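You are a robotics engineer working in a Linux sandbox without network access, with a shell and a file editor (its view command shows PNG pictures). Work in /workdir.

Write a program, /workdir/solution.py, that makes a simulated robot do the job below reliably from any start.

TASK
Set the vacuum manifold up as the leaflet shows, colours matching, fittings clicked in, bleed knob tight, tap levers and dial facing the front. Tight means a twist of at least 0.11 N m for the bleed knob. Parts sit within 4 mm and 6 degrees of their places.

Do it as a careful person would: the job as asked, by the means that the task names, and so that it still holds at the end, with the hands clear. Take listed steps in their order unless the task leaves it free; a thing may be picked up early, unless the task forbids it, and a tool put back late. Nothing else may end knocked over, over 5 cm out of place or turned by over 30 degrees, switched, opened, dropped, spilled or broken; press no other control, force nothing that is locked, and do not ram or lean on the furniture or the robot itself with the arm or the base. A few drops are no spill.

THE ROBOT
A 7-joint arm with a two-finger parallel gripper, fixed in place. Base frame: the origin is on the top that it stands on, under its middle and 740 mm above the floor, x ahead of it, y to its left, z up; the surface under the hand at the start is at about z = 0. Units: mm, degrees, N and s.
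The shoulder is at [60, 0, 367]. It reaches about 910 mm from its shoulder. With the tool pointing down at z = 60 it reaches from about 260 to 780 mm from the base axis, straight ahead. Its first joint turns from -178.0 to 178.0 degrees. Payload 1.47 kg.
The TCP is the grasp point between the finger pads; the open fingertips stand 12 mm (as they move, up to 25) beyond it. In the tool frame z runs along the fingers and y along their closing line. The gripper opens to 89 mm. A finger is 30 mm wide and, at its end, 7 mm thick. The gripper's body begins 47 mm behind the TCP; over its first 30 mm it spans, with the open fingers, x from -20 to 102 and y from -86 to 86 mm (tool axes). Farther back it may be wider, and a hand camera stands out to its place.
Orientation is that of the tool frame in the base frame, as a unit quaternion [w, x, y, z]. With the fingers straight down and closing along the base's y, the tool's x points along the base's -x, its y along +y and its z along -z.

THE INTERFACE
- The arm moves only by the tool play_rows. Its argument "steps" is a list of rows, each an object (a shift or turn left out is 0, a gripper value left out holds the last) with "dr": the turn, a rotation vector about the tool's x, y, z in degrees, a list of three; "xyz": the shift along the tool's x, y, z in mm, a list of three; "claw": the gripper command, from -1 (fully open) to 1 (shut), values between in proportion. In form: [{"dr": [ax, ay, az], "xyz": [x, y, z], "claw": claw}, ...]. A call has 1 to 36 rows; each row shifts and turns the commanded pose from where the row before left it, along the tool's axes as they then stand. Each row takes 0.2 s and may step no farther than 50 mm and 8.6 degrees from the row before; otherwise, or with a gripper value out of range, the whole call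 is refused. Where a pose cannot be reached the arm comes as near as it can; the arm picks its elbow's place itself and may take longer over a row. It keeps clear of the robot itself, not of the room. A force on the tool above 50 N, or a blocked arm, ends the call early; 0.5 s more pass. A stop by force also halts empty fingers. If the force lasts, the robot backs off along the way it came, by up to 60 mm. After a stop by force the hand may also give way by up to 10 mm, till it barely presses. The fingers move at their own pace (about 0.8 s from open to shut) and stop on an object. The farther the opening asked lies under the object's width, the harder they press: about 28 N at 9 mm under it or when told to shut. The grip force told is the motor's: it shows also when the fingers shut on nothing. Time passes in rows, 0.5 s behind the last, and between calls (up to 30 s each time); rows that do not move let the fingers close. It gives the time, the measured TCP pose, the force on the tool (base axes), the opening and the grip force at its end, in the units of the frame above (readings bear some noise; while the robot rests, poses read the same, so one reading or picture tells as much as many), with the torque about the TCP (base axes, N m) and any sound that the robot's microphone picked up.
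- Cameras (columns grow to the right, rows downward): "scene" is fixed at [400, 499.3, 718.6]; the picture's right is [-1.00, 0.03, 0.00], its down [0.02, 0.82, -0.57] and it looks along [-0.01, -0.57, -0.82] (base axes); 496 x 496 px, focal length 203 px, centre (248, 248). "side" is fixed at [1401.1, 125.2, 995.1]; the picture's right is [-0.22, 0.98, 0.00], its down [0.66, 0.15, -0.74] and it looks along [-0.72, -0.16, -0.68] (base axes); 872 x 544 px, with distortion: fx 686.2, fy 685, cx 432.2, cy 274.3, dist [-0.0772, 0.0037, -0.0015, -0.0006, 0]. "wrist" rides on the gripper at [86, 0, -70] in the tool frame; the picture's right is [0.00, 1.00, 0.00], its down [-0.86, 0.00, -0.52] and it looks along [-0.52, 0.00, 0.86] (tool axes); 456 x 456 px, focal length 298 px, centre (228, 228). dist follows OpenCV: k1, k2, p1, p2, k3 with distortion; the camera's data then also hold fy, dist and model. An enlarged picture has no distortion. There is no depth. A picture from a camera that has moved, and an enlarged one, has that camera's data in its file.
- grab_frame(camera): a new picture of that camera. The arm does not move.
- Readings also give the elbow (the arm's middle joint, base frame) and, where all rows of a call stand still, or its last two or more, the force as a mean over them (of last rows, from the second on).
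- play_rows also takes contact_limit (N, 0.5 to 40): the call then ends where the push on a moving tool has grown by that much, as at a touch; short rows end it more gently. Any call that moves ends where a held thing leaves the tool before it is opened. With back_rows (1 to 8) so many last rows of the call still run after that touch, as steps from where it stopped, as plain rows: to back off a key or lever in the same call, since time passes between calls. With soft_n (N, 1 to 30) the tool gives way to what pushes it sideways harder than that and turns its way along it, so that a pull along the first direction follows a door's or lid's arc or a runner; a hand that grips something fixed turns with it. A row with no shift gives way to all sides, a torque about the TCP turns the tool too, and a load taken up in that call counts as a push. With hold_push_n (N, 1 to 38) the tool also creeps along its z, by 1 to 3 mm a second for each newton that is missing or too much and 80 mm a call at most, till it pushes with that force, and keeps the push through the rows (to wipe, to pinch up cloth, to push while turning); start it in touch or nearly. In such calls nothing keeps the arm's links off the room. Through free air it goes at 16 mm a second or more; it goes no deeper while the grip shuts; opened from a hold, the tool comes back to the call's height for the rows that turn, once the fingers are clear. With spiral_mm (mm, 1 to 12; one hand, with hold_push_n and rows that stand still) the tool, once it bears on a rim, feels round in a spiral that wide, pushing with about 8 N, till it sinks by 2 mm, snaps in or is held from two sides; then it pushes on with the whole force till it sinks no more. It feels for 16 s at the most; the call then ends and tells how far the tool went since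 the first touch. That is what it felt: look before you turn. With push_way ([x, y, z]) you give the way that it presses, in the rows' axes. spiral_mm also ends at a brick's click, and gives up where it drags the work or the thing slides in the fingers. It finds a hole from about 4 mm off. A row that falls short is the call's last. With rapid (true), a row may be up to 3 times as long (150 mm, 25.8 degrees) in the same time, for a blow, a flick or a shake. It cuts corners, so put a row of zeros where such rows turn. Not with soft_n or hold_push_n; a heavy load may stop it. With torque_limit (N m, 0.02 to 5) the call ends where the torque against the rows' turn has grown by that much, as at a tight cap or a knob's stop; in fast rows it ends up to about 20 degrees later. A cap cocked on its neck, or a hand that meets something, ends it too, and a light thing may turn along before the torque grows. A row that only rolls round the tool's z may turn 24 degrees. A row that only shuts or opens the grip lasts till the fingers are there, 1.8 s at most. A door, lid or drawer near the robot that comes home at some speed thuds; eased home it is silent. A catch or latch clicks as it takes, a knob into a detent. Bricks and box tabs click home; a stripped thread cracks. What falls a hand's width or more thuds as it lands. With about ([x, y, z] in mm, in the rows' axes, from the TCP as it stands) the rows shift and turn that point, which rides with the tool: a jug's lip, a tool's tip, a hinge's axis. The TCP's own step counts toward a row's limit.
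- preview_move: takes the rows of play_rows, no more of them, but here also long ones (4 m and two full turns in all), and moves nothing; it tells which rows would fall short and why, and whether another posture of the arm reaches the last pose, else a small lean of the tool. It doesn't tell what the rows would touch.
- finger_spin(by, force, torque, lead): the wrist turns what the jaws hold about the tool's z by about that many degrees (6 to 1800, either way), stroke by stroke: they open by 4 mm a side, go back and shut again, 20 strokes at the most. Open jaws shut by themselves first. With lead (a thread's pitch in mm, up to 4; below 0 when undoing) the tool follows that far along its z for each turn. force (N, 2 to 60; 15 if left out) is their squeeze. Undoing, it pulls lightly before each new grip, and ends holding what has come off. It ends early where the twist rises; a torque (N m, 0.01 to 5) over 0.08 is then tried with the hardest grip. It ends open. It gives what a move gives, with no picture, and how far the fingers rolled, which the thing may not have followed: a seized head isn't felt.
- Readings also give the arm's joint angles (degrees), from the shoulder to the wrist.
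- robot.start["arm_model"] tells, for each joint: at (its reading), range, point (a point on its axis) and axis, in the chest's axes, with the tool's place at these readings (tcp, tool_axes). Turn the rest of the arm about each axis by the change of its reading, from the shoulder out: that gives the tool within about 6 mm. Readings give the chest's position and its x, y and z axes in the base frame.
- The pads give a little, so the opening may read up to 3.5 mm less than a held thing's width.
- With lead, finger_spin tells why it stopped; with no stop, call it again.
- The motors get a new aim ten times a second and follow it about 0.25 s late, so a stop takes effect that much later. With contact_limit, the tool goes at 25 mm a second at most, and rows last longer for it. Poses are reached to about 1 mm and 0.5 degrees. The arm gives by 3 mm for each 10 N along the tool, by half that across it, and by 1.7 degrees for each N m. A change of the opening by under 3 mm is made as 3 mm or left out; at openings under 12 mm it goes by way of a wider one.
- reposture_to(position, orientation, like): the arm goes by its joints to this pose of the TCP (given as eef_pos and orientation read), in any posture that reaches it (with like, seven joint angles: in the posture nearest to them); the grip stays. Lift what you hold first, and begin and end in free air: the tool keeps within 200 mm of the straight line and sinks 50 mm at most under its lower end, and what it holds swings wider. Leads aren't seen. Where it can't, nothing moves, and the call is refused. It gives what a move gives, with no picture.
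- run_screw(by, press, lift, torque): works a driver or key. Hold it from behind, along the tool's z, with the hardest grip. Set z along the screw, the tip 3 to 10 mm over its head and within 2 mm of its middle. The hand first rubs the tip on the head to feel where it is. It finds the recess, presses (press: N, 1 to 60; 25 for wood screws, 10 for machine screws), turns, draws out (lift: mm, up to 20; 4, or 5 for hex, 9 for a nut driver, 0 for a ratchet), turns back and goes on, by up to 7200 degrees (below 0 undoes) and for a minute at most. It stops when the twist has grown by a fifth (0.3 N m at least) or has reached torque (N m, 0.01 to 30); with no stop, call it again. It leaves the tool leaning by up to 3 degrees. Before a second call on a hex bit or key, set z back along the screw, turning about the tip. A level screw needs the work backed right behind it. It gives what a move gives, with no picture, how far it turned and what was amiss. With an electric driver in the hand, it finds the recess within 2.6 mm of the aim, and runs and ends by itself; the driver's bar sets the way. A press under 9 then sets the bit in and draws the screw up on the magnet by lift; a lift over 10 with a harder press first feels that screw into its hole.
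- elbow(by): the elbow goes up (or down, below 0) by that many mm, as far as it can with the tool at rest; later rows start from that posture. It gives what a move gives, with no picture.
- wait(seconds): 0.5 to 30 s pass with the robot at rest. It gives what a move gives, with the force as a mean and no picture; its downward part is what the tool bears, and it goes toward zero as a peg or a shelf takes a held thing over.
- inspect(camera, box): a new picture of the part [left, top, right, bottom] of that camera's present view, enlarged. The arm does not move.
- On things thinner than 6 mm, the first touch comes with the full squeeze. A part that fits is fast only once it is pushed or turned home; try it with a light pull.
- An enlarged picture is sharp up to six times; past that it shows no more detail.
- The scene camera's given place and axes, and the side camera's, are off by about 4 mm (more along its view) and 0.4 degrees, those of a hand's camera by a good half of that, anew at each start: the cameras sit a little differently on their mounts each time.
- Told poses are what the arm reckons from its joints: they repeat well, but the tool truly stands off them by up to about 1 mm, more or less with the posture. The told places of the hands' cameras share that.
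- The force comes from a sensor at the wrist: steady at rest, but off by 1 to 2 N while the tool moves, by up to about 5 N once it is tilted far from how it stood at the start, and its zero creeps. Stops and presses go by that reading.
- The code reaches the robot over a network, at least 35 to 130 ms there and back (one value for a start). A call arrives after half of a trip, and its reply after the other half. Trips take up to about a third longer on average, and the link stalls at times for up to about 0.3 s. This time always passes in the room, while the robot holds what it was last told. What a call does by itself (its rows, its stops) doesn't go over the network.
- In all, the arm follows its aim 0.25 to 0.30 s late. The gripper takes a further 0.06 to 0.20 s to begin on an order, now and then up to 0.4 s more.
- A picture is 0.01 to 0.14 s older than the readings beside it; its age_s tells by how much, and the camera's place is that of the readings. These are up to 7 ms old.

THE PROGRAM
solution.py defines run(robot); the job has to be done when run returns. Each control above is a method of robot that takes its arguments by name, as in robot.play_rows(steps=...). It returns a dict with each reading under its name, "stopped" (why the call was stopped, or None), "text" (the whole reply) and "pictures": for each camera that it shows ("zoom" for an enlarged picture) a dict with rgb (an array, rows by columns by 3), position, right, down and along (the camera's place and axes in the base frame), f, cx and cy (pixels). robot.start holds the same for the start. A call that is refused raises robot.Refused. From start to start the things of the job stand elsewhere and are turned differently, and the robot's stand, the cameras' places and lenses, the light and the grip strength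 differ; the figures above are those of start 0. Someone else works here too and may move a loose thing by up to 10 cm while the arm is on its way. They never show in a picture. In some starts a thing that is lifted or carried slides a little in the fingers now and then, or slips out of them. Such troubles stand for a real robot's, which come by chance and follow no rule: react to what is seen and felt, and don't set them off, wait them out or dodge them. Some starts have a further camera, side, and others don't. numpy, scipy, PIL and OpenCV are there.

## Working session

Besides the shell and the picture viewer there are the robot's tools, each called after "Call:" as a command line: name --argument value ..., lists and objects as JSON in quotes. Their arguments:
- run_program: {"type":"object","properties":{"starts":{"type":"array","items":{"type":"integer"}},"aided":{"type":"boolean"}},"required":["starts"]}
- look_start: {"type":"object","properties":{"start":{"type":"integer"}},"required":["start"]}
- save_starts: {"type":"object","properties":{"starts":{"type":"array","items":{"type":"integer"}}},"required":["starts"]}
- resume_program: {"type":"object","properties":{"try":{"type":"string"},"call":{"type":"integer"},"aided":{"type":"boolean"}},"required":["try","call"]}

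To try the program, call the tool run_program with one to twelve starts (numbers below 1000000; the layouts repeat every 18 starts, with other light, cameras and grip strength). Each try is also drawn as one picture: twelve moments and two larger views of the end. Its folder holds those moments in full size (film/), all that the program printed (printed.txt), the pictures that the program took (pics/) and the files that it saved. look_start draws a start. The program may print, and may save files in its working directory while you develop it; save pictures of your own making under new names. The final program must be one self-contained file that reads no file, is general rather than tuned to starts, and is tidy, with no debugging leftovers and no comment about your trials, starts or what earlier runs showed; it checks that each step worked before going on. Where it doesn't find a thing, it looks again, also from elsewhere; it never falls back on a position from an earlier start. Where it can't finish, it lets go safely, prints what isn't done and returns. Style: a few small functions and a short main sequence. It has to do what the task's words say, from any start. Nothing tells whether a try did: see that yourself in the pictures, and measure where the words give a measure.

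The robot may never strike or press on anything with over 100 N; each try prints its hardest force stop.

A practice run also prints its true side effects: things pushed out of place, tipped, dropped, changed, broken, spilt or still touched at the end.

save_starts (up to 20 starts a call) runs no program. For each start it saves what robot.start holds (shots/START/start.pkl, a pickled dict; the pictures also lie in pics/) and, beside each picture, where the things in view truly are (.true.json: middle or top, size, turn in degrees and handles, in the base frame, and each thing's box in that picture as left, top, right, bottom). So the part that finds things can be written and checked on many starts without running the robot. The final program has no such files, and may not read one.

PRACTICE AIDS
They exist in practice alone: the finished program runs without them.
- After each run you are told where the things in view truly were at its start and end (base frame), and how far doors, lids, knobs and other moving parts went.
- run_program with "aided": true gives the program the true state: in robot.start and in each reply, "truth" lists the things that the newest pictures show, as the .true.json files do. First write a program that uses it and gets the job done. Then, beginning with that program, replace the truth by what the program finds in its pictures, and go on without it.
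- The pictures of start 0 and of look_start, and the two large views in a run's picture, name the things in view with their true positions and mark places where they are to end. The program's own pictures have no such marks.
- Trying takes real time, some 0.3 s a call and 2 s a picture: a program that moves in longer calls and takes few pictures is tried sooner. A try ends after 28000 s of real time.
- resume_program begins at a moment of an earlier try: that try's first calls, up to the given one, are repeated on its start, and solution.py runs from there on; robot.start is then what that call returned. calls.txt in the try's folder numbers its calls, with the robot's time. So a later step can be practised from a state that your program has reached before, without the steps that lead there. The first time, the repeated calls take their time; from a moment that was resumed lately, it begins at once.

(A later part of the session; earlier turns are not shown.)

```bash
cd /workdir; ls; ls src dev runs | head -80; wc -l src/*
```

```text
dev
pics
runs
shots
solution.py
src
start0
dev:
base.py
build.sh
hooks.py
mont.py
off.py
state.sh
truth.json
tv.py

runs:
002_start0
003_start0
004_start0
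005_start0
006_start0
007_start0
008_start1
008_start11
008_start13
008_start14
008_start2
008_start3
008_start5
008_start8
009_start0
010_start0
011_start0
012_start0

src:
a_geometry.py
b_models.py
c_vision.py
d_arm.py
e_room.py
f_station.py
g_plan.py
h_steps.py
   82 src/a_geometry.py
  164 src/b_models.py
  345 src/c_vision.py
   93 src/d_arm.py
  114 src/e_room.py
  173 src/f_station.py
  128 src/g_plan.py
   72 src/h_steps.py
 1171 total
```

```bash
cd /workdir; cat src/a_geometry.py src/b_models.py
```

```text
"""Sets the vacuum manifold up as its leaflet shows.

Everything is found with the wrist camera, by fitting simple models of the parts to the edges in its pictures.
Lengths are in mm, angles in degrees, poses are 4 x 4 matrices in the base frame.
"""
import itertools
from contextlib import suppress
from dataclasses import dataclass
from functools import cache

import cv2
import numpy as np
from scipy.ndimage import gaussian_filter1d
from scipy.spatial import cKDTree
from scipy.spatial.transform import Rotation

X, Y, Z = np.eye(3)


class Setback(Exception):
    """A step did not work; looking again and retrying may cure it."""


# ---------------------------------------------------------------- geometry

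def unit(v):
    return np.asarray(v, float) / (np.linalg.norm(v, axis=-1, keepdims=True) + 1e-12)


def frame(axes=np.eye(3), origin=(0, 0, 0)):
    pose = np.eye(4)
    pose[:3, :3], pose[:3, 3] = axes, origin
    return pose


def shift(*xyz):
    return frame(origin=np.ravel(xyz))


def turn(axis, angle):
    return frame(Rotation.from_rotvec(unit(axis) * angle, degrees=True).as_matrix())


def twist(xyz_and_turn):
    return frame(Rotation.from_rotvec(xyz_and_turn[3:], degrees=True).as_matrix(), xyz_and_turn[:3])


def untwist(pose):
    return np.r_[pose[:3, 3], Rotation.from_matrix(pose[:3, :3]).as_rotvec(degrees=True)]


def inv(pose):
    return frame(pose[:3, :3].T, -pose[:3, :3].T @ pose[:3, 3])


def apply(pose, points):
    return np.asarray(points, float) @ pose[:3, :3].T + pose[:3, 3]


def about(point, motion):
    return shift(point) @ motion @ shift(-np.asarray(point, float))


def raised(pose, by):
    return shift(0, 0, by) @ pose


def heading(v):
    return np.degrees(np.arctan2(v[1], v[0]))


def wrap(angle):
    return (angle + 180) % 360 - 180


def angle_between(a, b):
    return np.degrees(np.arccos(np.clip(unit(a) @ unit(b), -1, 1)))


def swing(a, b):
    """The least turn that takes direction a to direction b."""
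    return turn(np.cross(a, b), angle_between(a, b))

# ---------------------------------------------------------------- the things

@dataclass
class Solid:
    """A convex piece of a thing between two like rings of points. Higher layers are drawn over lower ones.

    The paint "own" is the part's colour, "any" and "clear" hide what is behind them, and "glass" is only in the way.
    """
    paint: str
    rings: np.ndarray
    layer: int = 0

    def moved(self, pose):
        return Solid(self.paint, apply(pose, self.rings), self.layer)

    def surface(self, spacing):
        low, high = self.rings
        for ring in (0, 1):
            closed = np.r_[self.rings[ring], self.rings[ring, :1]]
            steps = np.ceil(np.linalg.norm(np.diff(closed, axis=0), axis=1) / spacing).astype(int) if not ring else steps
            at = np.concatenate([i + np.arange(n) / n for i, n in enumerate(steps)])
            dense = np.stack([np.interp(at, np.arange(len(closed)), column) for column in closed.T], 1)
            low, high = (low, dense) if ring else (dense, high)
        sheets = [(low, high), (low, low.mean(0)), (high, high.mean(0))]
        return np.concatenate([np.linspace(a, b, int(np.linalg.norm(a - b, axis=1).min() / spacing) + 2).reshape(-1, 3)
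                               for a, b in sheets])


def drum(paint, z0, z1, diameter, top_diameter=None, at=(0, 0), layer=0):
    angles = np.linspace(0, 2 * np.pi, 40, endpoint=False)
    return Solid(paint, np.array([np.c_[at[0] + d / 2 * np.cos(angles), at[1] + d / 2 * np.sin(angles), np.full(40, z)]
                                  for z, d in ((z0, diameter), (z1, top_diameter or diameter))]), layer)


def block(paint, xs, ys, zs, layer=0):
    corners = [(xs[0], ys[0]), (xs[1], ys[0]), (xs[1], ys[1]), (xs[0], ys[1])]
    return Solid(paint, np.array([[(x, y, z) for x, y in corners] for z in zs], float), layer)


def facing_front(z):
    return shift(0, 0, z) @ turn(X, 90)


# Each thing has its origin under its foot, z up and its front toward -y.
COLOURS = ("red", "yellow", "green", "blue")
PORT_X = dict(zip(COLOURS, (-80, -36, 36, 80)))
BAR_X = {"nipple": -66, "gauge": 0, "knob": 66}
BAR_Y, BAR_TOP, TANK_FLOOR, TANK_RIM, RACK_TOP = -65, 34, 17, 97, 18
SHAPES = {
    "manifold": [block("blue", (-130, 130), (-86, 38), (0, 8)),
                 block("any", (-85, 85), (BAR_Y - 14, BAR_Y + 14), (8, BAR_TOP), 1),
                 block("white", (-85, 85), (BAR_Y - 14, BAR_Y + 14), (BAR_TOP, BAR_TOP), 2),
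                 *[drum("hole", BAR_TOP, BAR_TOP, 8.4, at=(x, BAR_Y), layer=3) for x in BAR_X.values()],
                 *[block("any", (-120, 120), ys, (8, TANK_RIM), 4) for ys in ((-29, -24), (24, 29))],
                 *[block("any", xs, (-29, 29), (8, TANK_RIM), 4) for xs in ((-120, -115), (115, 120))]],
    "leaflet": [block("white", (-220, 220), (0, 310), (0, 0)).moved(turn(X, 60))],
    "stand": [block("any", (-130, 139), (-130, 215), (68, 100)), block("any", (-100, 100), (-100, 185), (0, 68)),
              drum("any", 100, 300, 130, at=(60, 0)), drum("any", 100, 1000, 70, at=(-100, 170))],
    "keep-out": [block("any", (-145, 154), (-145, 230), (85, 115)), drum("any", 115, 300, 170, at=(60, 0))],
    "carrier": [block("any", (-111.5, 111.5), (-20.5, 20.5), (0, 8)),
                block("any", (-109, 109), (-18.5, 18.5), (8, 32)),
                block("white", (-109, 109), (-18.5, 18.5), (32, 32), 1),
                *[drum("hole", 32, 32, 19.2, at=(x, 0), layer=2) for x in PORT_X.values()],
                drum("any", 32, 76, 16, layer=3)],
    "lid": [block("any", (-120, 120), (-29, 29), (21.5, 33)),
            block("white", (-120, 120), (-29, 29), (33, 33), 1),
            *[drum(colour, 33, 33, 31.6, at=(x, 0), layer=2) for colour, x in PORT_X.items()],
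            *[drum("any", 33, 43, 14, 12, at=(x, 0), layer=3) for x in PORT_X.values()]],
    "vial": [drum("glass", 0, 60, 18.2), drum("own", 21.6, 54.3, 18.3), drum("clear", 54.3, 60, 18.3)],
    "knob": [drum("yellow", 0, 7, 7.6), drum("yellow", 7, 14, 14), drum("dark", 14, 28, 28),
             drum("black", 28, 28, 3.8)],
    "nipple": [drum("yellow", 0.3, 12, 8.8), drum("yellow", 12.3, 27.7, 16), drum("yellow", 28, 46, 8.8)],
    "gauge": [drum("yellow", 0.3, 11, 8), block("yellow", (-7.5, 7.5), (-7.5, 7.5), (11, 20)),
              *[drum(paint, z0, z1, d).moved(facing_front(40))
                for paint, z0, z1, d in (("metal", -11, -11, 39), ("any", -10, 10, 40), ("metal", 11, 11, 39))]],
    "tap": [drum("white", 0, 8, 4.5), drum("own", 8, 35, 12.6), drum("black", 6.3, 10.5, 6).moved(facing_front(15.5)),
            block("black", (-10, 10), (-15.5, -10.5), (13, 18))],
    "cartridge": [drum("white", 0, 8, 4.5), drum("white", 8, 12, 11, 17.3), drum("white", 12, 26.2, 17.3),
                  drum("own", 26.2, 64.3, 17.4), drum("white", 64.3, 70, 17.3), drum("white", 70, 72, 22)],
}
ROUND = ("vial", "knob", "nipple", "cartridge")


def cloud_of(solids, spacing=2.5):
    points = np.concatenate([solid.surface(spacing) for solid in solids if solid.paint != "hole"])
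    return points[np.unique(np.round(points / (0.7 * spacing)), axis=0, return_index=True)[1]]


CLOUDS = {kind: cloud_of(solids, 5 if kind in ("leaflet", "stand", "keep-out") else 2.5) for kind, solids in SHAPES.items()}


def lying(height, spin=0, lean=90):
    """A pose on the bench with the foot toward +x and the foot's middle at this height."""
    return shift(0, 0, height) @ turn(Y, -lean) @ turn(Z, spin)


def standing(*heights):
    return [shift(0, 0, z) for z in heights]


# How a thing is found: the paint of a telltale patch, the patch's middle, its area, and how the thing may rest.
SIGNS = {
    "manifold": ("white", (0, BAR_Y, BAR_TOP), (2500, 8000), standing(0)),
    "lid": ("red", (PORT_X["red"], 0, 33), (350, 900), standing(0)),
    "carrier": ("white", (0, 0, 30), (3500, 14000), standing(0)),
    "vial": ("own", (0, 0, 32), (50, 1100), standing(0) + [lying(9.3)]),
    "knob": ("spot", (0, 0, 21), (200, 1900), standing(0, RACK_TOP - 7) + [lying(3.1, lean=54)]),
    "nipple": ("yellow", (0, 0, 22), (170, 750), [lying(8)]),
    "gauge": ("yellow", (0, 0, 12), (70, 450), [lying(11, -90)]),
    "tap": ("own", (0, 0, 23), (60, 520), standing(RACK_TOP - 8) + [lying(6.3, spin) for spin in (-8, 90, 188)]),
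    "cartridge": ("own", (0, 0, 45), (350, 1000), [lying(8.8), lying(20.2, lean=100)]),
}


@dataclass(eq=False)
class Thing:
    kind: str
    colour: str = ""
    pose: np.ndarray = None
    done: bool = False

    def __str__(self):
        return f"{self.colour} {self.kind}".strip()

    def paint(self, name):
        return self.colour if name == "own" else name

    def at(self, pose):
        return Thing(self.kind, self.colour, pose)

    def cloud(self):
        return apply(self.pose, CLOUDS[self.kind])

    def middle(self):
        return apply(self.pose, (CLOUDS[self.kind].min(0) + CLOUDS[self.kind].max(0)) / 2)


# ---------------------------------------------------------------- the hand's shape

CAMERA = frame(np.array([[0, 1, 0], [-.8553, 0, -.5181], [-.5181, 0, .8553]]).T, (86, 0, -70))
FULLY_OPEN = 88


def fingertip(opening):
    """How far the fingertips stand beyond the TCP."""
    return np.interp(opening, (0, 22, 45, 67, 89), (24, 24.3, 23, 19, 12))


@cache
def hand_boxes(opening):
    """The hand's +y half as boxes (x, y, z ranges) in the tool frame, the pad first."""
    y, tip = opening / 2, fingertip(opening)
    elbow = np.interp(opening, (0, 45, 89), (52, 72, 87))
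    return np.array([[(-15, 15), (y, y + 7), (tip - 38, tip)],
                     [(-7, 7), (y + 7, y + 14), (tip - 40, tip - 8)],
                     [(-12, 12), (y + 2, y + 19), (tip - 52, tip - 39)],
                     [(-12, 12), (y + 2, y + 33), (tip - 70, tip - 49)],
                     [(-6, 6), (y + 20, elbow), (tip - 100, tip - 56)],
                     [(-27, 31), (-52, 52), (-85, -47)],
                     [(-39, 39), (-52, 52), (-170, -85)],
                     [(-56, 80), (-17, 17), (-132, -80)],
                     [(76, 110), (-15, 15), (-100, -64)],
                     [(-55, 55), (-58, 58), (-300, -150)]], float)
```

```bash
cd /workdir; cat src/c_vision.py src/d_arm.py
```

```text
# ---------------------------------------------------------------- pictures

def ramp(value, low, high):
    return np.clip((value - low) / (high - low), 0, 1)


def chroma(rgb):
    return np.log((rgb[..., [0, 2]] + 6) / (rgb[..., [1]] + 6))


def bench_tint(rgb):
    """The chroma of the pale green bench, against which all other colours are judged."""
    pixels = rgb.reshape(-1, 3).astype(np.float32)
    tints = chroma(pixels[pixels[:, 1] > 90])
    greenness = -tints.sum(1)
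    likely = tints[(greenness > 0.14) & (greenness < 0.45) & (np.abs(tints).max(1) < 0.35)]
    return np.median(likely, axis=0) if len(likely) > 0.05 * len(pixels) else None


def levelled(rgb, tint):
    """The picture with its brightness scaled so that the bench is at 170."""
    rgb = rgb.astype(np.float32)
    bench = rgb[..., 1][(np.abs(chroma(rgb) - tint).max(-1) < 0.05) & (rgb[..., 1] > 60)]
    return rgb * (np.clip(170 / np.median(bench), 0.7, 1.6) if bench.size > 0.01 * rgb.size else 1)


def surround(light, scale):
    """The brightness with every dark spot filled in that is under 50 mm long, given the pixels per mm."""
    small = cv2.resize(light, None, fx=0.5 / scale, fy=0.5 / scale, interpolation=cv2.INTER_AREA)
    filled = []
    for angle in range(0, 180, 10):
        end = np.round(12 * turn(Z, angle)[:2, 0]).astype(int)
        line = cv2.line(np.zeros((25, 25), np.uint8), (12 - end).tolist(), (12 + end).tolist(), 1)
        filled.append(cv2.erode(cv2.dilate(small, line | line[::-1, ::-1]), line | line[::-1, ::-1]))
    return cv2.resize(cv2.erode(np.min(filled, axis=0), np.ones((3, 3))), light.shape[::-1])


def paint_maps(rgb, tint, scale):
    """For each paint, how well each pixel matches it, from 0 to 1."""
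    smooth = cv2.GaussianBlur(rgb, (0, 0), 0.7)
    a, b = np.moveaxis(chroma(smooth) - np.float32(tint), -1, 0)
    light = smooth.max(-1) / 170
    lit = ramp(light, 0.15, 0.25)
    maps = {"red": ramp(a, 0.35, 0.6) * ramp(b, -0.55, -0.35) * lit,
            "yellow": ramp(-b, 0.12, 0.35) * ramp(a, 0.02, 0.14) * ramp(a + 0.6 * b, 0.45, 0.25) * lit,
            "green": ramp(-a, 0.12, 0.28) * ramp(b, 0.1, 0) * lit,
            "blue": ramp(b, 0.17, 0.3) * lit}
    plain = 1 - np.maximum.reduce(list(maps.values()))
    grey = plain * ramp(a, 0.05, 0.11)
    maps.update(metal=grey * ramp(light, 0.3, 0.45), white=grey * ramp(light, 0.6, 0.9),
                black=plain * ramp(light, 0.66, 0.48), hole=ramp(light, 1.25, 0.5),
                spot=plain * ramp(light / (surround(light, scale) + 0.01), 0.95, 0.8) * ramp(a, 0.02, 0.07),
                dark=np.maximum(grey, plain * ramp(light, 0.4, 0.3)) * np.clip(-5 * np.log(light + 0.1), 0, 5),
                clear=plain, bench=plain * ramp(a, 0.11, 0.05) * ramp(light, 0.2, 0.3))
    return maps


def lookup(image, pixels):
    pixels = np.float32(pixels)
    return cv2.remap(image, pixels[..., 0], pixels[..., 1], cv2.INTER_LINEAR, borderMode=cv2.BORDER_REPLICATE)


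def disc(width):
    return cv2.getStructuringElement(cv2.MORPH_ELLIPSE, (int(width) | 1,) * 2)


def fill(image, outline, value):
    cv2.fillConvexPoly(image, np.int32(np.round(np.clip(outline, -5000, 5000) * 16)), value, shift=4)


class View:
    """A picture of the wrist camera, with the place it was taken from."""

    def __init__(self, rgb, f, centre, tool, lens, opening, tint):
        self.rgb, self.f, self.centre = rgb, f, np.asarray(centre) - 0.5
        self.tool, self.opening, self.size = tool, opening, rgb.shape[:2]
        self.set_lens(lens)
        self.paints = paint_maps(rgb, tint, max(0.5, f / self.eye[2]))
        self.fingers = np.zeros(self.size, np.uint8)
        for xs, ys, zs in hand_boxes(opening)[:4]:
            for side in (1, -1):
                corners = block("any", xs + (-1, 1), side * (ys + (0, 1)), zs + (0, 1)).rings.reshape(-1, 3)
                fill(self.fingers, cv2.convexHull(np.float32(self.project(apply(tool, corners)))), 1)

    def set_lens(self, lens):
        self.pose = self.tool @ lens
        self.eye = self.pose[:3, 3]

    def project(self, points):
        local = (points - self.eye) @ self.pose[:3, :3]
        return self.centre + self.f * local[..., :2] / np.maximum(local[..., 2:], 5)

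    def rays(self, pixels):
        flat = (np.asarray(pixels, float) - self.centre) / self.f
        return flat @ self.pose[:3, :2].T + self.pose[:3, 2]

    def at_height(self, pixels, z):
        rays = self.rays(pixels)
        return self.eye + rays * (z - self.eye[2]) / np.minimum(rays[..., 2:], -0.05)

    def scale(self, point):
        """Pixels per mm at a point."""
        return self.f / max((point - self.eye) @ self.pose[:3, 2], 5)

    def shows(self, points, margin=2):
        pixels = self.project(points)
        inside = ((pixels > margin) & (pixels < np.array(self.size[::-1]) - margin - 1)).all(-1)
        u, v = np.where(inside[:, None], pixels, 0).round().astype(int).T
        between_fingers = np.abs((points - self.tool[:3, 3]) @ self.tool[:3, 1]) < self.opening / 2 + 2
        return inside & ((self.fingers[v, u] == 0) | between_fingers)


def draw(thing, view):
    """The thing's solids as seen: (paint, outline in the picture, the same in space), the farthest first."""
    drawn = []
    for solid in SHAPES[thing.kind]:
        if solid.paint != "glass":
            points = apply(thing.pose, solid.rings.reshape(-1, 3))
            pixels = view.project(points)
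            hull = cv2.convexHull(np.float32(pixels), returnPoints=False)[:, 0]
            order = (solid.layer, -np.linalg.norm(points.mean(0) - view.eye))
            drawn.append((order, thing.paint(solid.paint), pixels[hull], points[hull]))
    return [item[1:] for item in sorted(drawn, key=lambda item: item[0])]


def silhouettes(things, view):
    mask = np.zeros(view.size, np.uint8)
    for thing in things:
        for _, outline, _ in draw(thing, view):
            fill(mask, outline, 1)
    return mask


def likeness(thing, view):
    """How well the picture bears out the thing at its pose, from 0 to 1, and what share of the thing it shows."""
    drawn = draw(thing, view)
    shown = view.shows(np.concatenate([points for _, _, points in drawn])).mean()
    if shown < 0.3:
        return 0, 0
    rim = max(2, int(2.5 * view.scale(thing.pose[:3, 3])))
    pixels = np.concatenate([outline for _, outline, _ in drawn])
    low = np.maximum(pixels.min(0).astype(int) - rim - 1, 0)
    high = np.minimum(pixels.max(0).astype(int) + rim + 2, view.size[::-1])
    crop = np.s_[low[1]:high[1], low[0]:high[0]]
    paints = ["", *dict.fromkeys(paint for paint, _, _ in drawn)]
    labels = np.zeros((high - low)[::-1], np.uint8)
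    for paint, outline, _ in drawn:
        fill(labels, outline - low, paints.index(paint))
    clear = (view.fingers[crop] == 0) | (np.linalg.norm(thing.middle() - view.tool[:3, 3]) < 45)
    scores, weights = [], []
    for index, paint in enumerate(paints):
        area = (labels == index) & clear
        if paint in ("", "any", "clear", "hole") or area.sum() < 12:
            continue
        score = np.minimum(view.paints[paint][crop][area], 1).mean()
        if paint == thing.paint(SIGNS.get(thing.kind, [""])[0]):
            around = (cv2.dilate(np.uint8(area), np.ones((2 * rim + 1,) * 2)) > 0) & ~area & clear
            around &= ~np.isin(paints, ("any", "clear"))[labels]
            score -= 0.7 * view.paints[paint][crop][around].sum() / max(around.sum(), 1)
        scores.append(max(score, 0.05))
        weights.append(area.sum() ** 0.25)
    return (np.exp(np.average(np.log(scores), weights=weights)), shown) if scores else (0, 0)


def ranked(scored):
    return sorted(scored, key=lambda item: -item[0])


def likeness_in(thing, views):
    """The likeness in paints and edges over several pictures, where those that agree count the most."""
    scores, shares = np.transpose([likeness(thing, view) for view in views])
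    for index in np.flatnonzero(scores):
        scores[index] = np.sqrt(scores[index] * edge_support(thing, views[index]))
    return np.sqrt(scores ** 2 @ shares / max(shares.sum(), 0.8))


def outline_samples(thing, view):
    """Points on the thing's visible paint borders: in space, in the picture, outward normals, paints within."""
    drawn = draw(thing, view)
    labels = np.zeros(view.size, np.float32)
    for index, (_, outline, _) in enumerate(drawn):
        fill(labels, outline, index + 1)
    paints = np.array([""] + [paint for paint, _, _ in drawn])
    for index, (paint, outline, points) in enumerate(drawn):
        sides = np.roll(outline, -1, 0) - outline
        lengths = np.linalg.norm(sides, axis=1)
        ends = np.r_[0, np.cumsum(lengths)]
        if paint == "any" or ends[-1] < 10:
            continue
        at = np.arange(1, ends[-1], max(2.5, ends[-1] / 110))
        side = np.searchsorted(ends, at) - 1
        share = ((at - ends[side]) / lengths[side])[:, None]
        spots = points[side] * (1 - share) + np.roll(points, -1, 0)[side] * share
        pixels = view.project(spots)
        normals = unit(sides[side][:, ::-1] * (1, -1))
        normals *= np.sign(((pixels - outline.mean(0)) * normals).sum(1))[:, None]
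        within, beyond = (labels[tuple(np.clip(pixels + k * normals, 0, np.array(view.size[::-1]) - 1)
                                       .round().astype(int).T[::-1])].astype(int) for k in (-2, 2))
        keep = (within == index + 1) & (paints[beyond] != paint) & (beyond <= index) & view.shows(spots, 4)
        keep &= (paint != "clear") | (beyond > 0)
        if keep.any():
            yield spots[keep], pixels[keep], normals[keep], paint


def find_edges(thing, view, reach):
    """Points of the thing, and for each the plane through the camera in which its edge is seen, with a weight."""
    if not view.shows(thing.cloud()[::20]).any():
        return np.zeros((0, 7))
    scale = view.scale(thing.middle())
    steps = np.arange(-int(reach * scale) - 7, int(reach * scale) + 7.1, 0.5)
    found = [np.zeros((0, 7))]
    for spots, pixels, normals, paint in outline_samples(thing, view):
        line = pixels[:, None] + steps[:, None] * normals[:, None]
        drop = -gaussian_filter1d(lookup(view.paints[paint], line), 4, axis=1, order=1) * 10
        slope = np.linalg.norm(gaussian_filter1d(lookup(view.rgb, line), 1.6, axis=1, order=1), axis=2)
        nearness = np.exp(-0.5 * (steps / (reach * scale + 1.5)) ** 2)
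        peaks = (slope >= np.roll(slope, 1, 1)) & (slope >= np.roll(slope, -1, 1))
        merit = peaks * np.maximum(drop, 0) * np.sqrt(slope) * nearness
        rows, best = np.arange(len(line)), merit[:, 1:-1].argmax(1) + 1
        before, top, after = (slope[rows, best + k] for k in (-1, 0, 1))
        offset = steps[best] + 0.25 * np.clip((after - before) / (2 * top - before - after + 1e-6), -1, 1)
        edge = pixels + offset[:, None] * normals
        planes = unit(np.cross(view.rays(edge), view.rays(edge + normals[:, ::-1] * (1, -1))))
        weight = ramp(drop[rows, best], 0.1, 0.5) * ramp(top, 1, 4) * (np.abs(offset) < reach * scale + 2.5)
        found.append(np.c_[spots, planes, weight])
    return np.concatenate(found)


def edge_support(thing, view):
    """The share of the thing's outlines that has an edge of the picture on it."""
    edges = find_edges(thing, view, 0.8)
    gaps = ((edges[:, :3] - view.eye) * edges[:, 3:6]).sum(1) / (0.7 + 0.7 / view.scale(thing.middle()))
    return np.minimum(2 * edges[:, 6], 1) @ np.exp(-0.5 * gaps ** 2) / (len(edges) + 1)


ON_BENCH = (10, 10, 0.05, 0.02, 0.02, 15)


def fit(thing, views, leeway=ON_BENCH, axes=np.eye(3), reaches=(5, 3, 1.5, 0.8), lens=None):
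    """The thing, moved till its edges match the pictures; leeway is how far it may be off along and about axes.

    With a lens (the camera's pose on the hand), that is fitted too and changed in place.
    """
    pivot, start = frame(axes, thing.middle()), thing.pose
    first_lens = None if lens is None else lens.copy()
    leeway = np.r_[leeway, (2, 2, 3, 0.3, 0.3, 0.3)]
    change = np.zeros(12)
    for reach in reaches:
        rows = []
        for view in views:
            edges = find_edges(thing, view, reach)
            spots, planes, weight = edges[:, :3], edges[:, 3:6], edges[:, 6]
            noise = 0.05 + 0.4 / view.scale(thing.middle())
            slopes = [np.c_[planes @ at[:3, :3], np.radians(np.cross(spots - at[:3, 3], planes) @ at[:3, :3])]
                      for at in (pivot, view.pose)]
            rows.append(np.c_[slopes[0], -slopes[1] * (lens is not None), ((spots - view.eye) * planes).sum(1),
                              np.full(len(edges), noise), weight * min(1, 60 / (weight.sum() + 1))])
        rows = np.concatenate(rows)
        slopes, (gaps, noise, weight) = rows[:, :12], rows[:, 12:].T
        step = np.zeros(12)
        for spread in (reach, reach / 2, reach / 4, reach / 8):
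            trust = weight / noise ** 2 / (1 + ((gaps + slopes @ step) / (noise + spread / 2)) ** 2) ** 2
            step = -np.linalg.solve((slopes.T * trust) @ slopes + np.diag(leeway ** -2.0),
                                    (slopes.T * trust) @ gaps + change / leeway ** 2)
        change += step
        thing = thing.at(pivot @ twist(change[:6]) @ inv(pivot) @ start)
        if lens is not None:
            lens[:] = first_lens @ twist(change[6:])
            for view in views:
                view.set_lens(lens)
    return thing


def patches(thing, view, known):
    """Middle and long direction, in the picture, of each patch that could be the thing's telltale one."""
    paint, _, (least, most), _ = SIGNS[thing.kind]
    mask = np.uint8((view.paints[thing.paint(paint)] > 0.5) & (known == 0) & (view.fingers == 0))
    scale = view.f / view.eye[2]
    if paint == "spot":
        mask = np.uint8(cv2.blur(np.float32(mask), (int(22 * scale) + 1,) * 2) > 0.3)
    elif paint == "white":
        mask = cv2.morphologyEx(cv2.medianBlur(mask, 5), cv2.MORPH_OPEN, disc(4 * scale))
    elif thing.kind == "tap":
        mask = cv2.morphologyEx(mask, cv2.MORPH_CLOSE, disc(10 * scale))
    for contour in cv2.findContours(mask, cv2.RETR_EXTERNAL, cv2.CHAIN_APPROX_NONE)[0]:
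        if len(contour) > 11:
            flat = np.float32(view.at_height(contour[:, 0], 20)[:, :2])
            moments = cv2.moments(cv2.convexHull(flat))
            if least < moments["m00"] < most:
                middle = np.array([moments["m10"] / moments["m00"], moments["m01"] / moments["m00"], 20])
                yield view.project(middle), heading((moments["mu20"] - moments["mu02"], 2 * moments["mu11"])) / 2


def guesses(thing, view, known):
    """Poses in which the thing would account for a patch in the picture."""
    _, sign, _, rests = SIGNS[thing.kind]
    for pixel, direction in patches(thing, view, known):
        for rest in rests:
            upright = rest[2, 2] > 0.99
            if thing.kind in ("vial", "knob") and upright:
                count = 1
            elif thing.kind in ("lid", "gauge", "knob") or (thing.kind == "tap" and upright):
                count = 60 if thing.kind == "lid" else 18
            else:
                count = 2
            spot = view.at_height(pixel, apply(rest, sign)[2])
            turned = [turn(Z, direction + k * 360 / count) @ rest for k in range(count)]
            yield [shift(spot - apply(pose, sign)) @ pose for pose in turned]


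def resting_fit(thing, views, reaches=(5, 3, 1.5, 0.8)):
    """Fits a thing that rests somewhere; one that lies on its side may also have rolled, or be propped up."""
    if thing.pose[2, 2] > 0.99:
        return fit(thing, views, reaches=reaches)
    axes = turn(Z, heading(thing.pose[:3, 2]))[:3, :3]
    roll = 15 if thing.kind == "tap" else 0.02
    if len(views) > 1:
        propped = fit(thing, views, (10, 10, 3, roll, 6, 15), axes, reaches)
        if abs(propped.pose[2, 2] - thing.pose[2, 2]) > 0.07:
            thing = thing.at(raised(propped.pose, -propped.cloud()[:, 2].min() - 0.5))
    return fit(thing, views, (10, 10, 0.05, roll, 0.05, 15), axes, reaches)


def alike(thing, other):
    change = untwist(inv(thing.pose) @ other.pose)
    return np.abs(change / (4, 4, 4, 15, 15, 360 if thing.kind in ROUND else 15)).max() < 1


def sightings(thing, views, others, allowed=lambda thing: True):
    """The likeliest poses of the thing in the pictures, apart from the other things, as (likeness, thing)."""
    found = []
    for view in views:
        for poses in guesses(thing, view, silhouettes(others, view)):
            options = [thing.at(pose) for pose in poses]
            if allowed(options[0]):
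                for _, option in ranked((likeness(option, view)[0], option) for option in options)[:2]:
                    option = resting_fit(option, [view], (5, 2.5))
                    found.append((likeness_in(option, [view]), option))
    distinct = []
    for score, option in ranked(found):
        if score > 0.3 and not any(alike(option, other) for other in distinct):
            distinct.append(option)
    fitted = [resting_fit(option, views) for option in distinct[:10]]
    return ranked((likeness_in(option, views), option) for option in fitted)

# ---------------------------------------------------------------- the arm

class Arm:
    """The robot's controls in terms of poses, its latest readings, and its kinematics."""

    def __init__(self, robot):
        self.robot = robot
        model = robot.start["arm_model"]
        chest = frame(np.transpose(robot.start["chest axes"]), robot.start["chest position"])
        self.limits, self.rest = np.array(model["range"]), np.array(model["at"])
        self.points, self.axes = apply(chest, model["point"]), unit(model["axis"]) @ chest[:3, :3].T
        self.rest_tool = chest @ frame(np.transpose(model["tool_axes"]), model["tcp"])
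        self.shoulder = self.points[1]
        self.note(robot.start)

    def note(self, reply):
        self.pose = frame(Rotation.from_quat(np.roll(reply["orientation"], -1)).as_matrix(), reply["eef_pos"])
        self.joints, self.width = np.array(reply["joint angles"]), reply["grip_width"]
        self.force, self.moment = np.array(reply["contact_force"]), np.array(reply["moment"])
        self.stopped, self.text = reply["stopped"], reply["text"]

    def call(self, control, **arguments):
        try:
            self.note(getattr(self.robot, control)(**arguments))
        except self.robot.Refused as refusal:
            raise Setback(f"{control} was refused: {refusal}") from None

    def reckon(self, joints):
        """The tool's pose, and a point on each joint's axis and its direction, at these joint angles."""
        turns = Rotation.from_rotvec(self.axes * (joints - self.rest)[:, None], degrees=True).as_matrix()
        motion, points, axes = np.eye(4), [], []
        for point, axis, turned in zip(self.points, self.axes, turns):
            points.append(apply(motion, point))
            axes.append(motion[:3, :3] @ axis)
            motion = motion @ frame(turned, point - turned @ point)
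        return motion @ self.rest_tool, np.array(points), np.array(axes)

    def posture(self, pose, near=None):
        """Joint angles, elbow up, that reach the pose with some travel to spare; None if there are none."""
        out = apply(pose, (0, 0, -245)) - self.shoulder
        if np.linalg.norm(out) > 720:
            return None
        if near is None:
            level = swing(pose[:3, 2], -Z) @ pose
            near = (heading(out), 20, 0, 90, 0, 70, wrap(heading(out) - heading(level[:3, 0])))
        joints = np.array(near, float)
        for _ in range(40):
            tool, points, axes = self.reckon(joints)
            miss = np.r_[pose[:3, 3] - tool[:3, 3], 4 * untwist(pose @ inv(tool))[3:]]
            slopes = np.c_[np.radians(np.cross(axes, tool[:3, 3] - points)), 4 * axes].T
            pull = -joints * (0, 0, 0.5, 0, 0.1, 0, 0)
            step = pull + slopes.T @ np.linalg.solve(slopes @ slopes.T + 1e-3 * np.eye(6), miss - slopes @ pull)
            joints += step / max(1, np.abs(step).max() / 20)
            if np.abs(step).max() < 0.3 and np.abs(miss).max() < 0.5:
                within = (joints > self.limits[:, 0] + 12) & (joints < self.limits[:, 1] - 12)
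                return joints if within.all() and joints[3] > 20 else None
        return None

    def rows(self, goal, pace):
        change = untwist(inv(self.pose) @ goal)
        count = int(max(np.linalg.norm(change[:3]) / pace, np.linalg.norm(change[3:]) / 8)) + 1
        return [{"xyz": (change[:3] @ twist(change * i / count)[:3, :3] / count).tolist(),
                 "dr": (change[3:] / count).tolist()} for i in range(count)]

    def slide(self, goal, pace=30, **options):
        """Goes straight to a pose, by so many mm a row. Tells whether it got there without being stopped."""
        rows = self.rows(goal, pace)
        for first in range(0, len(rows), 36):
            self.call("play_rows", steps=rows[first:first + 36], **options)
            if self.stopped:
                return False
        return np.linalg.norm(self.pose[:3, 3] - goal[:3, 3]) < 12

    def move(self, goal, pace=30, **options):
        if not self.slide(goal, pace, **options):
            raise Setback(f"the hand was held up ({self.stopped or 'out of reach'})")

    def sweep(self, joints):
        """Goes evenly in all joints to a posture."""
        for between in np.linspace(self.joints, joints, int(np.abs(joints - self.joints).max() / 50) + 2)[1:]:
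            pose = self.reckon(between)[0]
            self.call("reposture_to", position=pose[:3, 3].tolist(), like=between.tolist(),
                      orientation=np.roll(Rotation.from_matrix(pose[:3, :3]).as_quat(), 1).tolist())
            if self.stopped:
                raise Setback(f"the arm was held up ({self.stopped})")

    def open_to(self, width):
        self.call("play_rows", steps=[{"claw": float(np.clip((44.6 - width) / 45, -1, 1))}])

    def press(self, force, rows=5, **options):
        """Presses straight down with a force, giving way sideways."""
        self.call("play_rows", steps=[{}] * rows, hold_push_n=force, push_way=(-self.pose[2, :3]).tolist(), **options)
```

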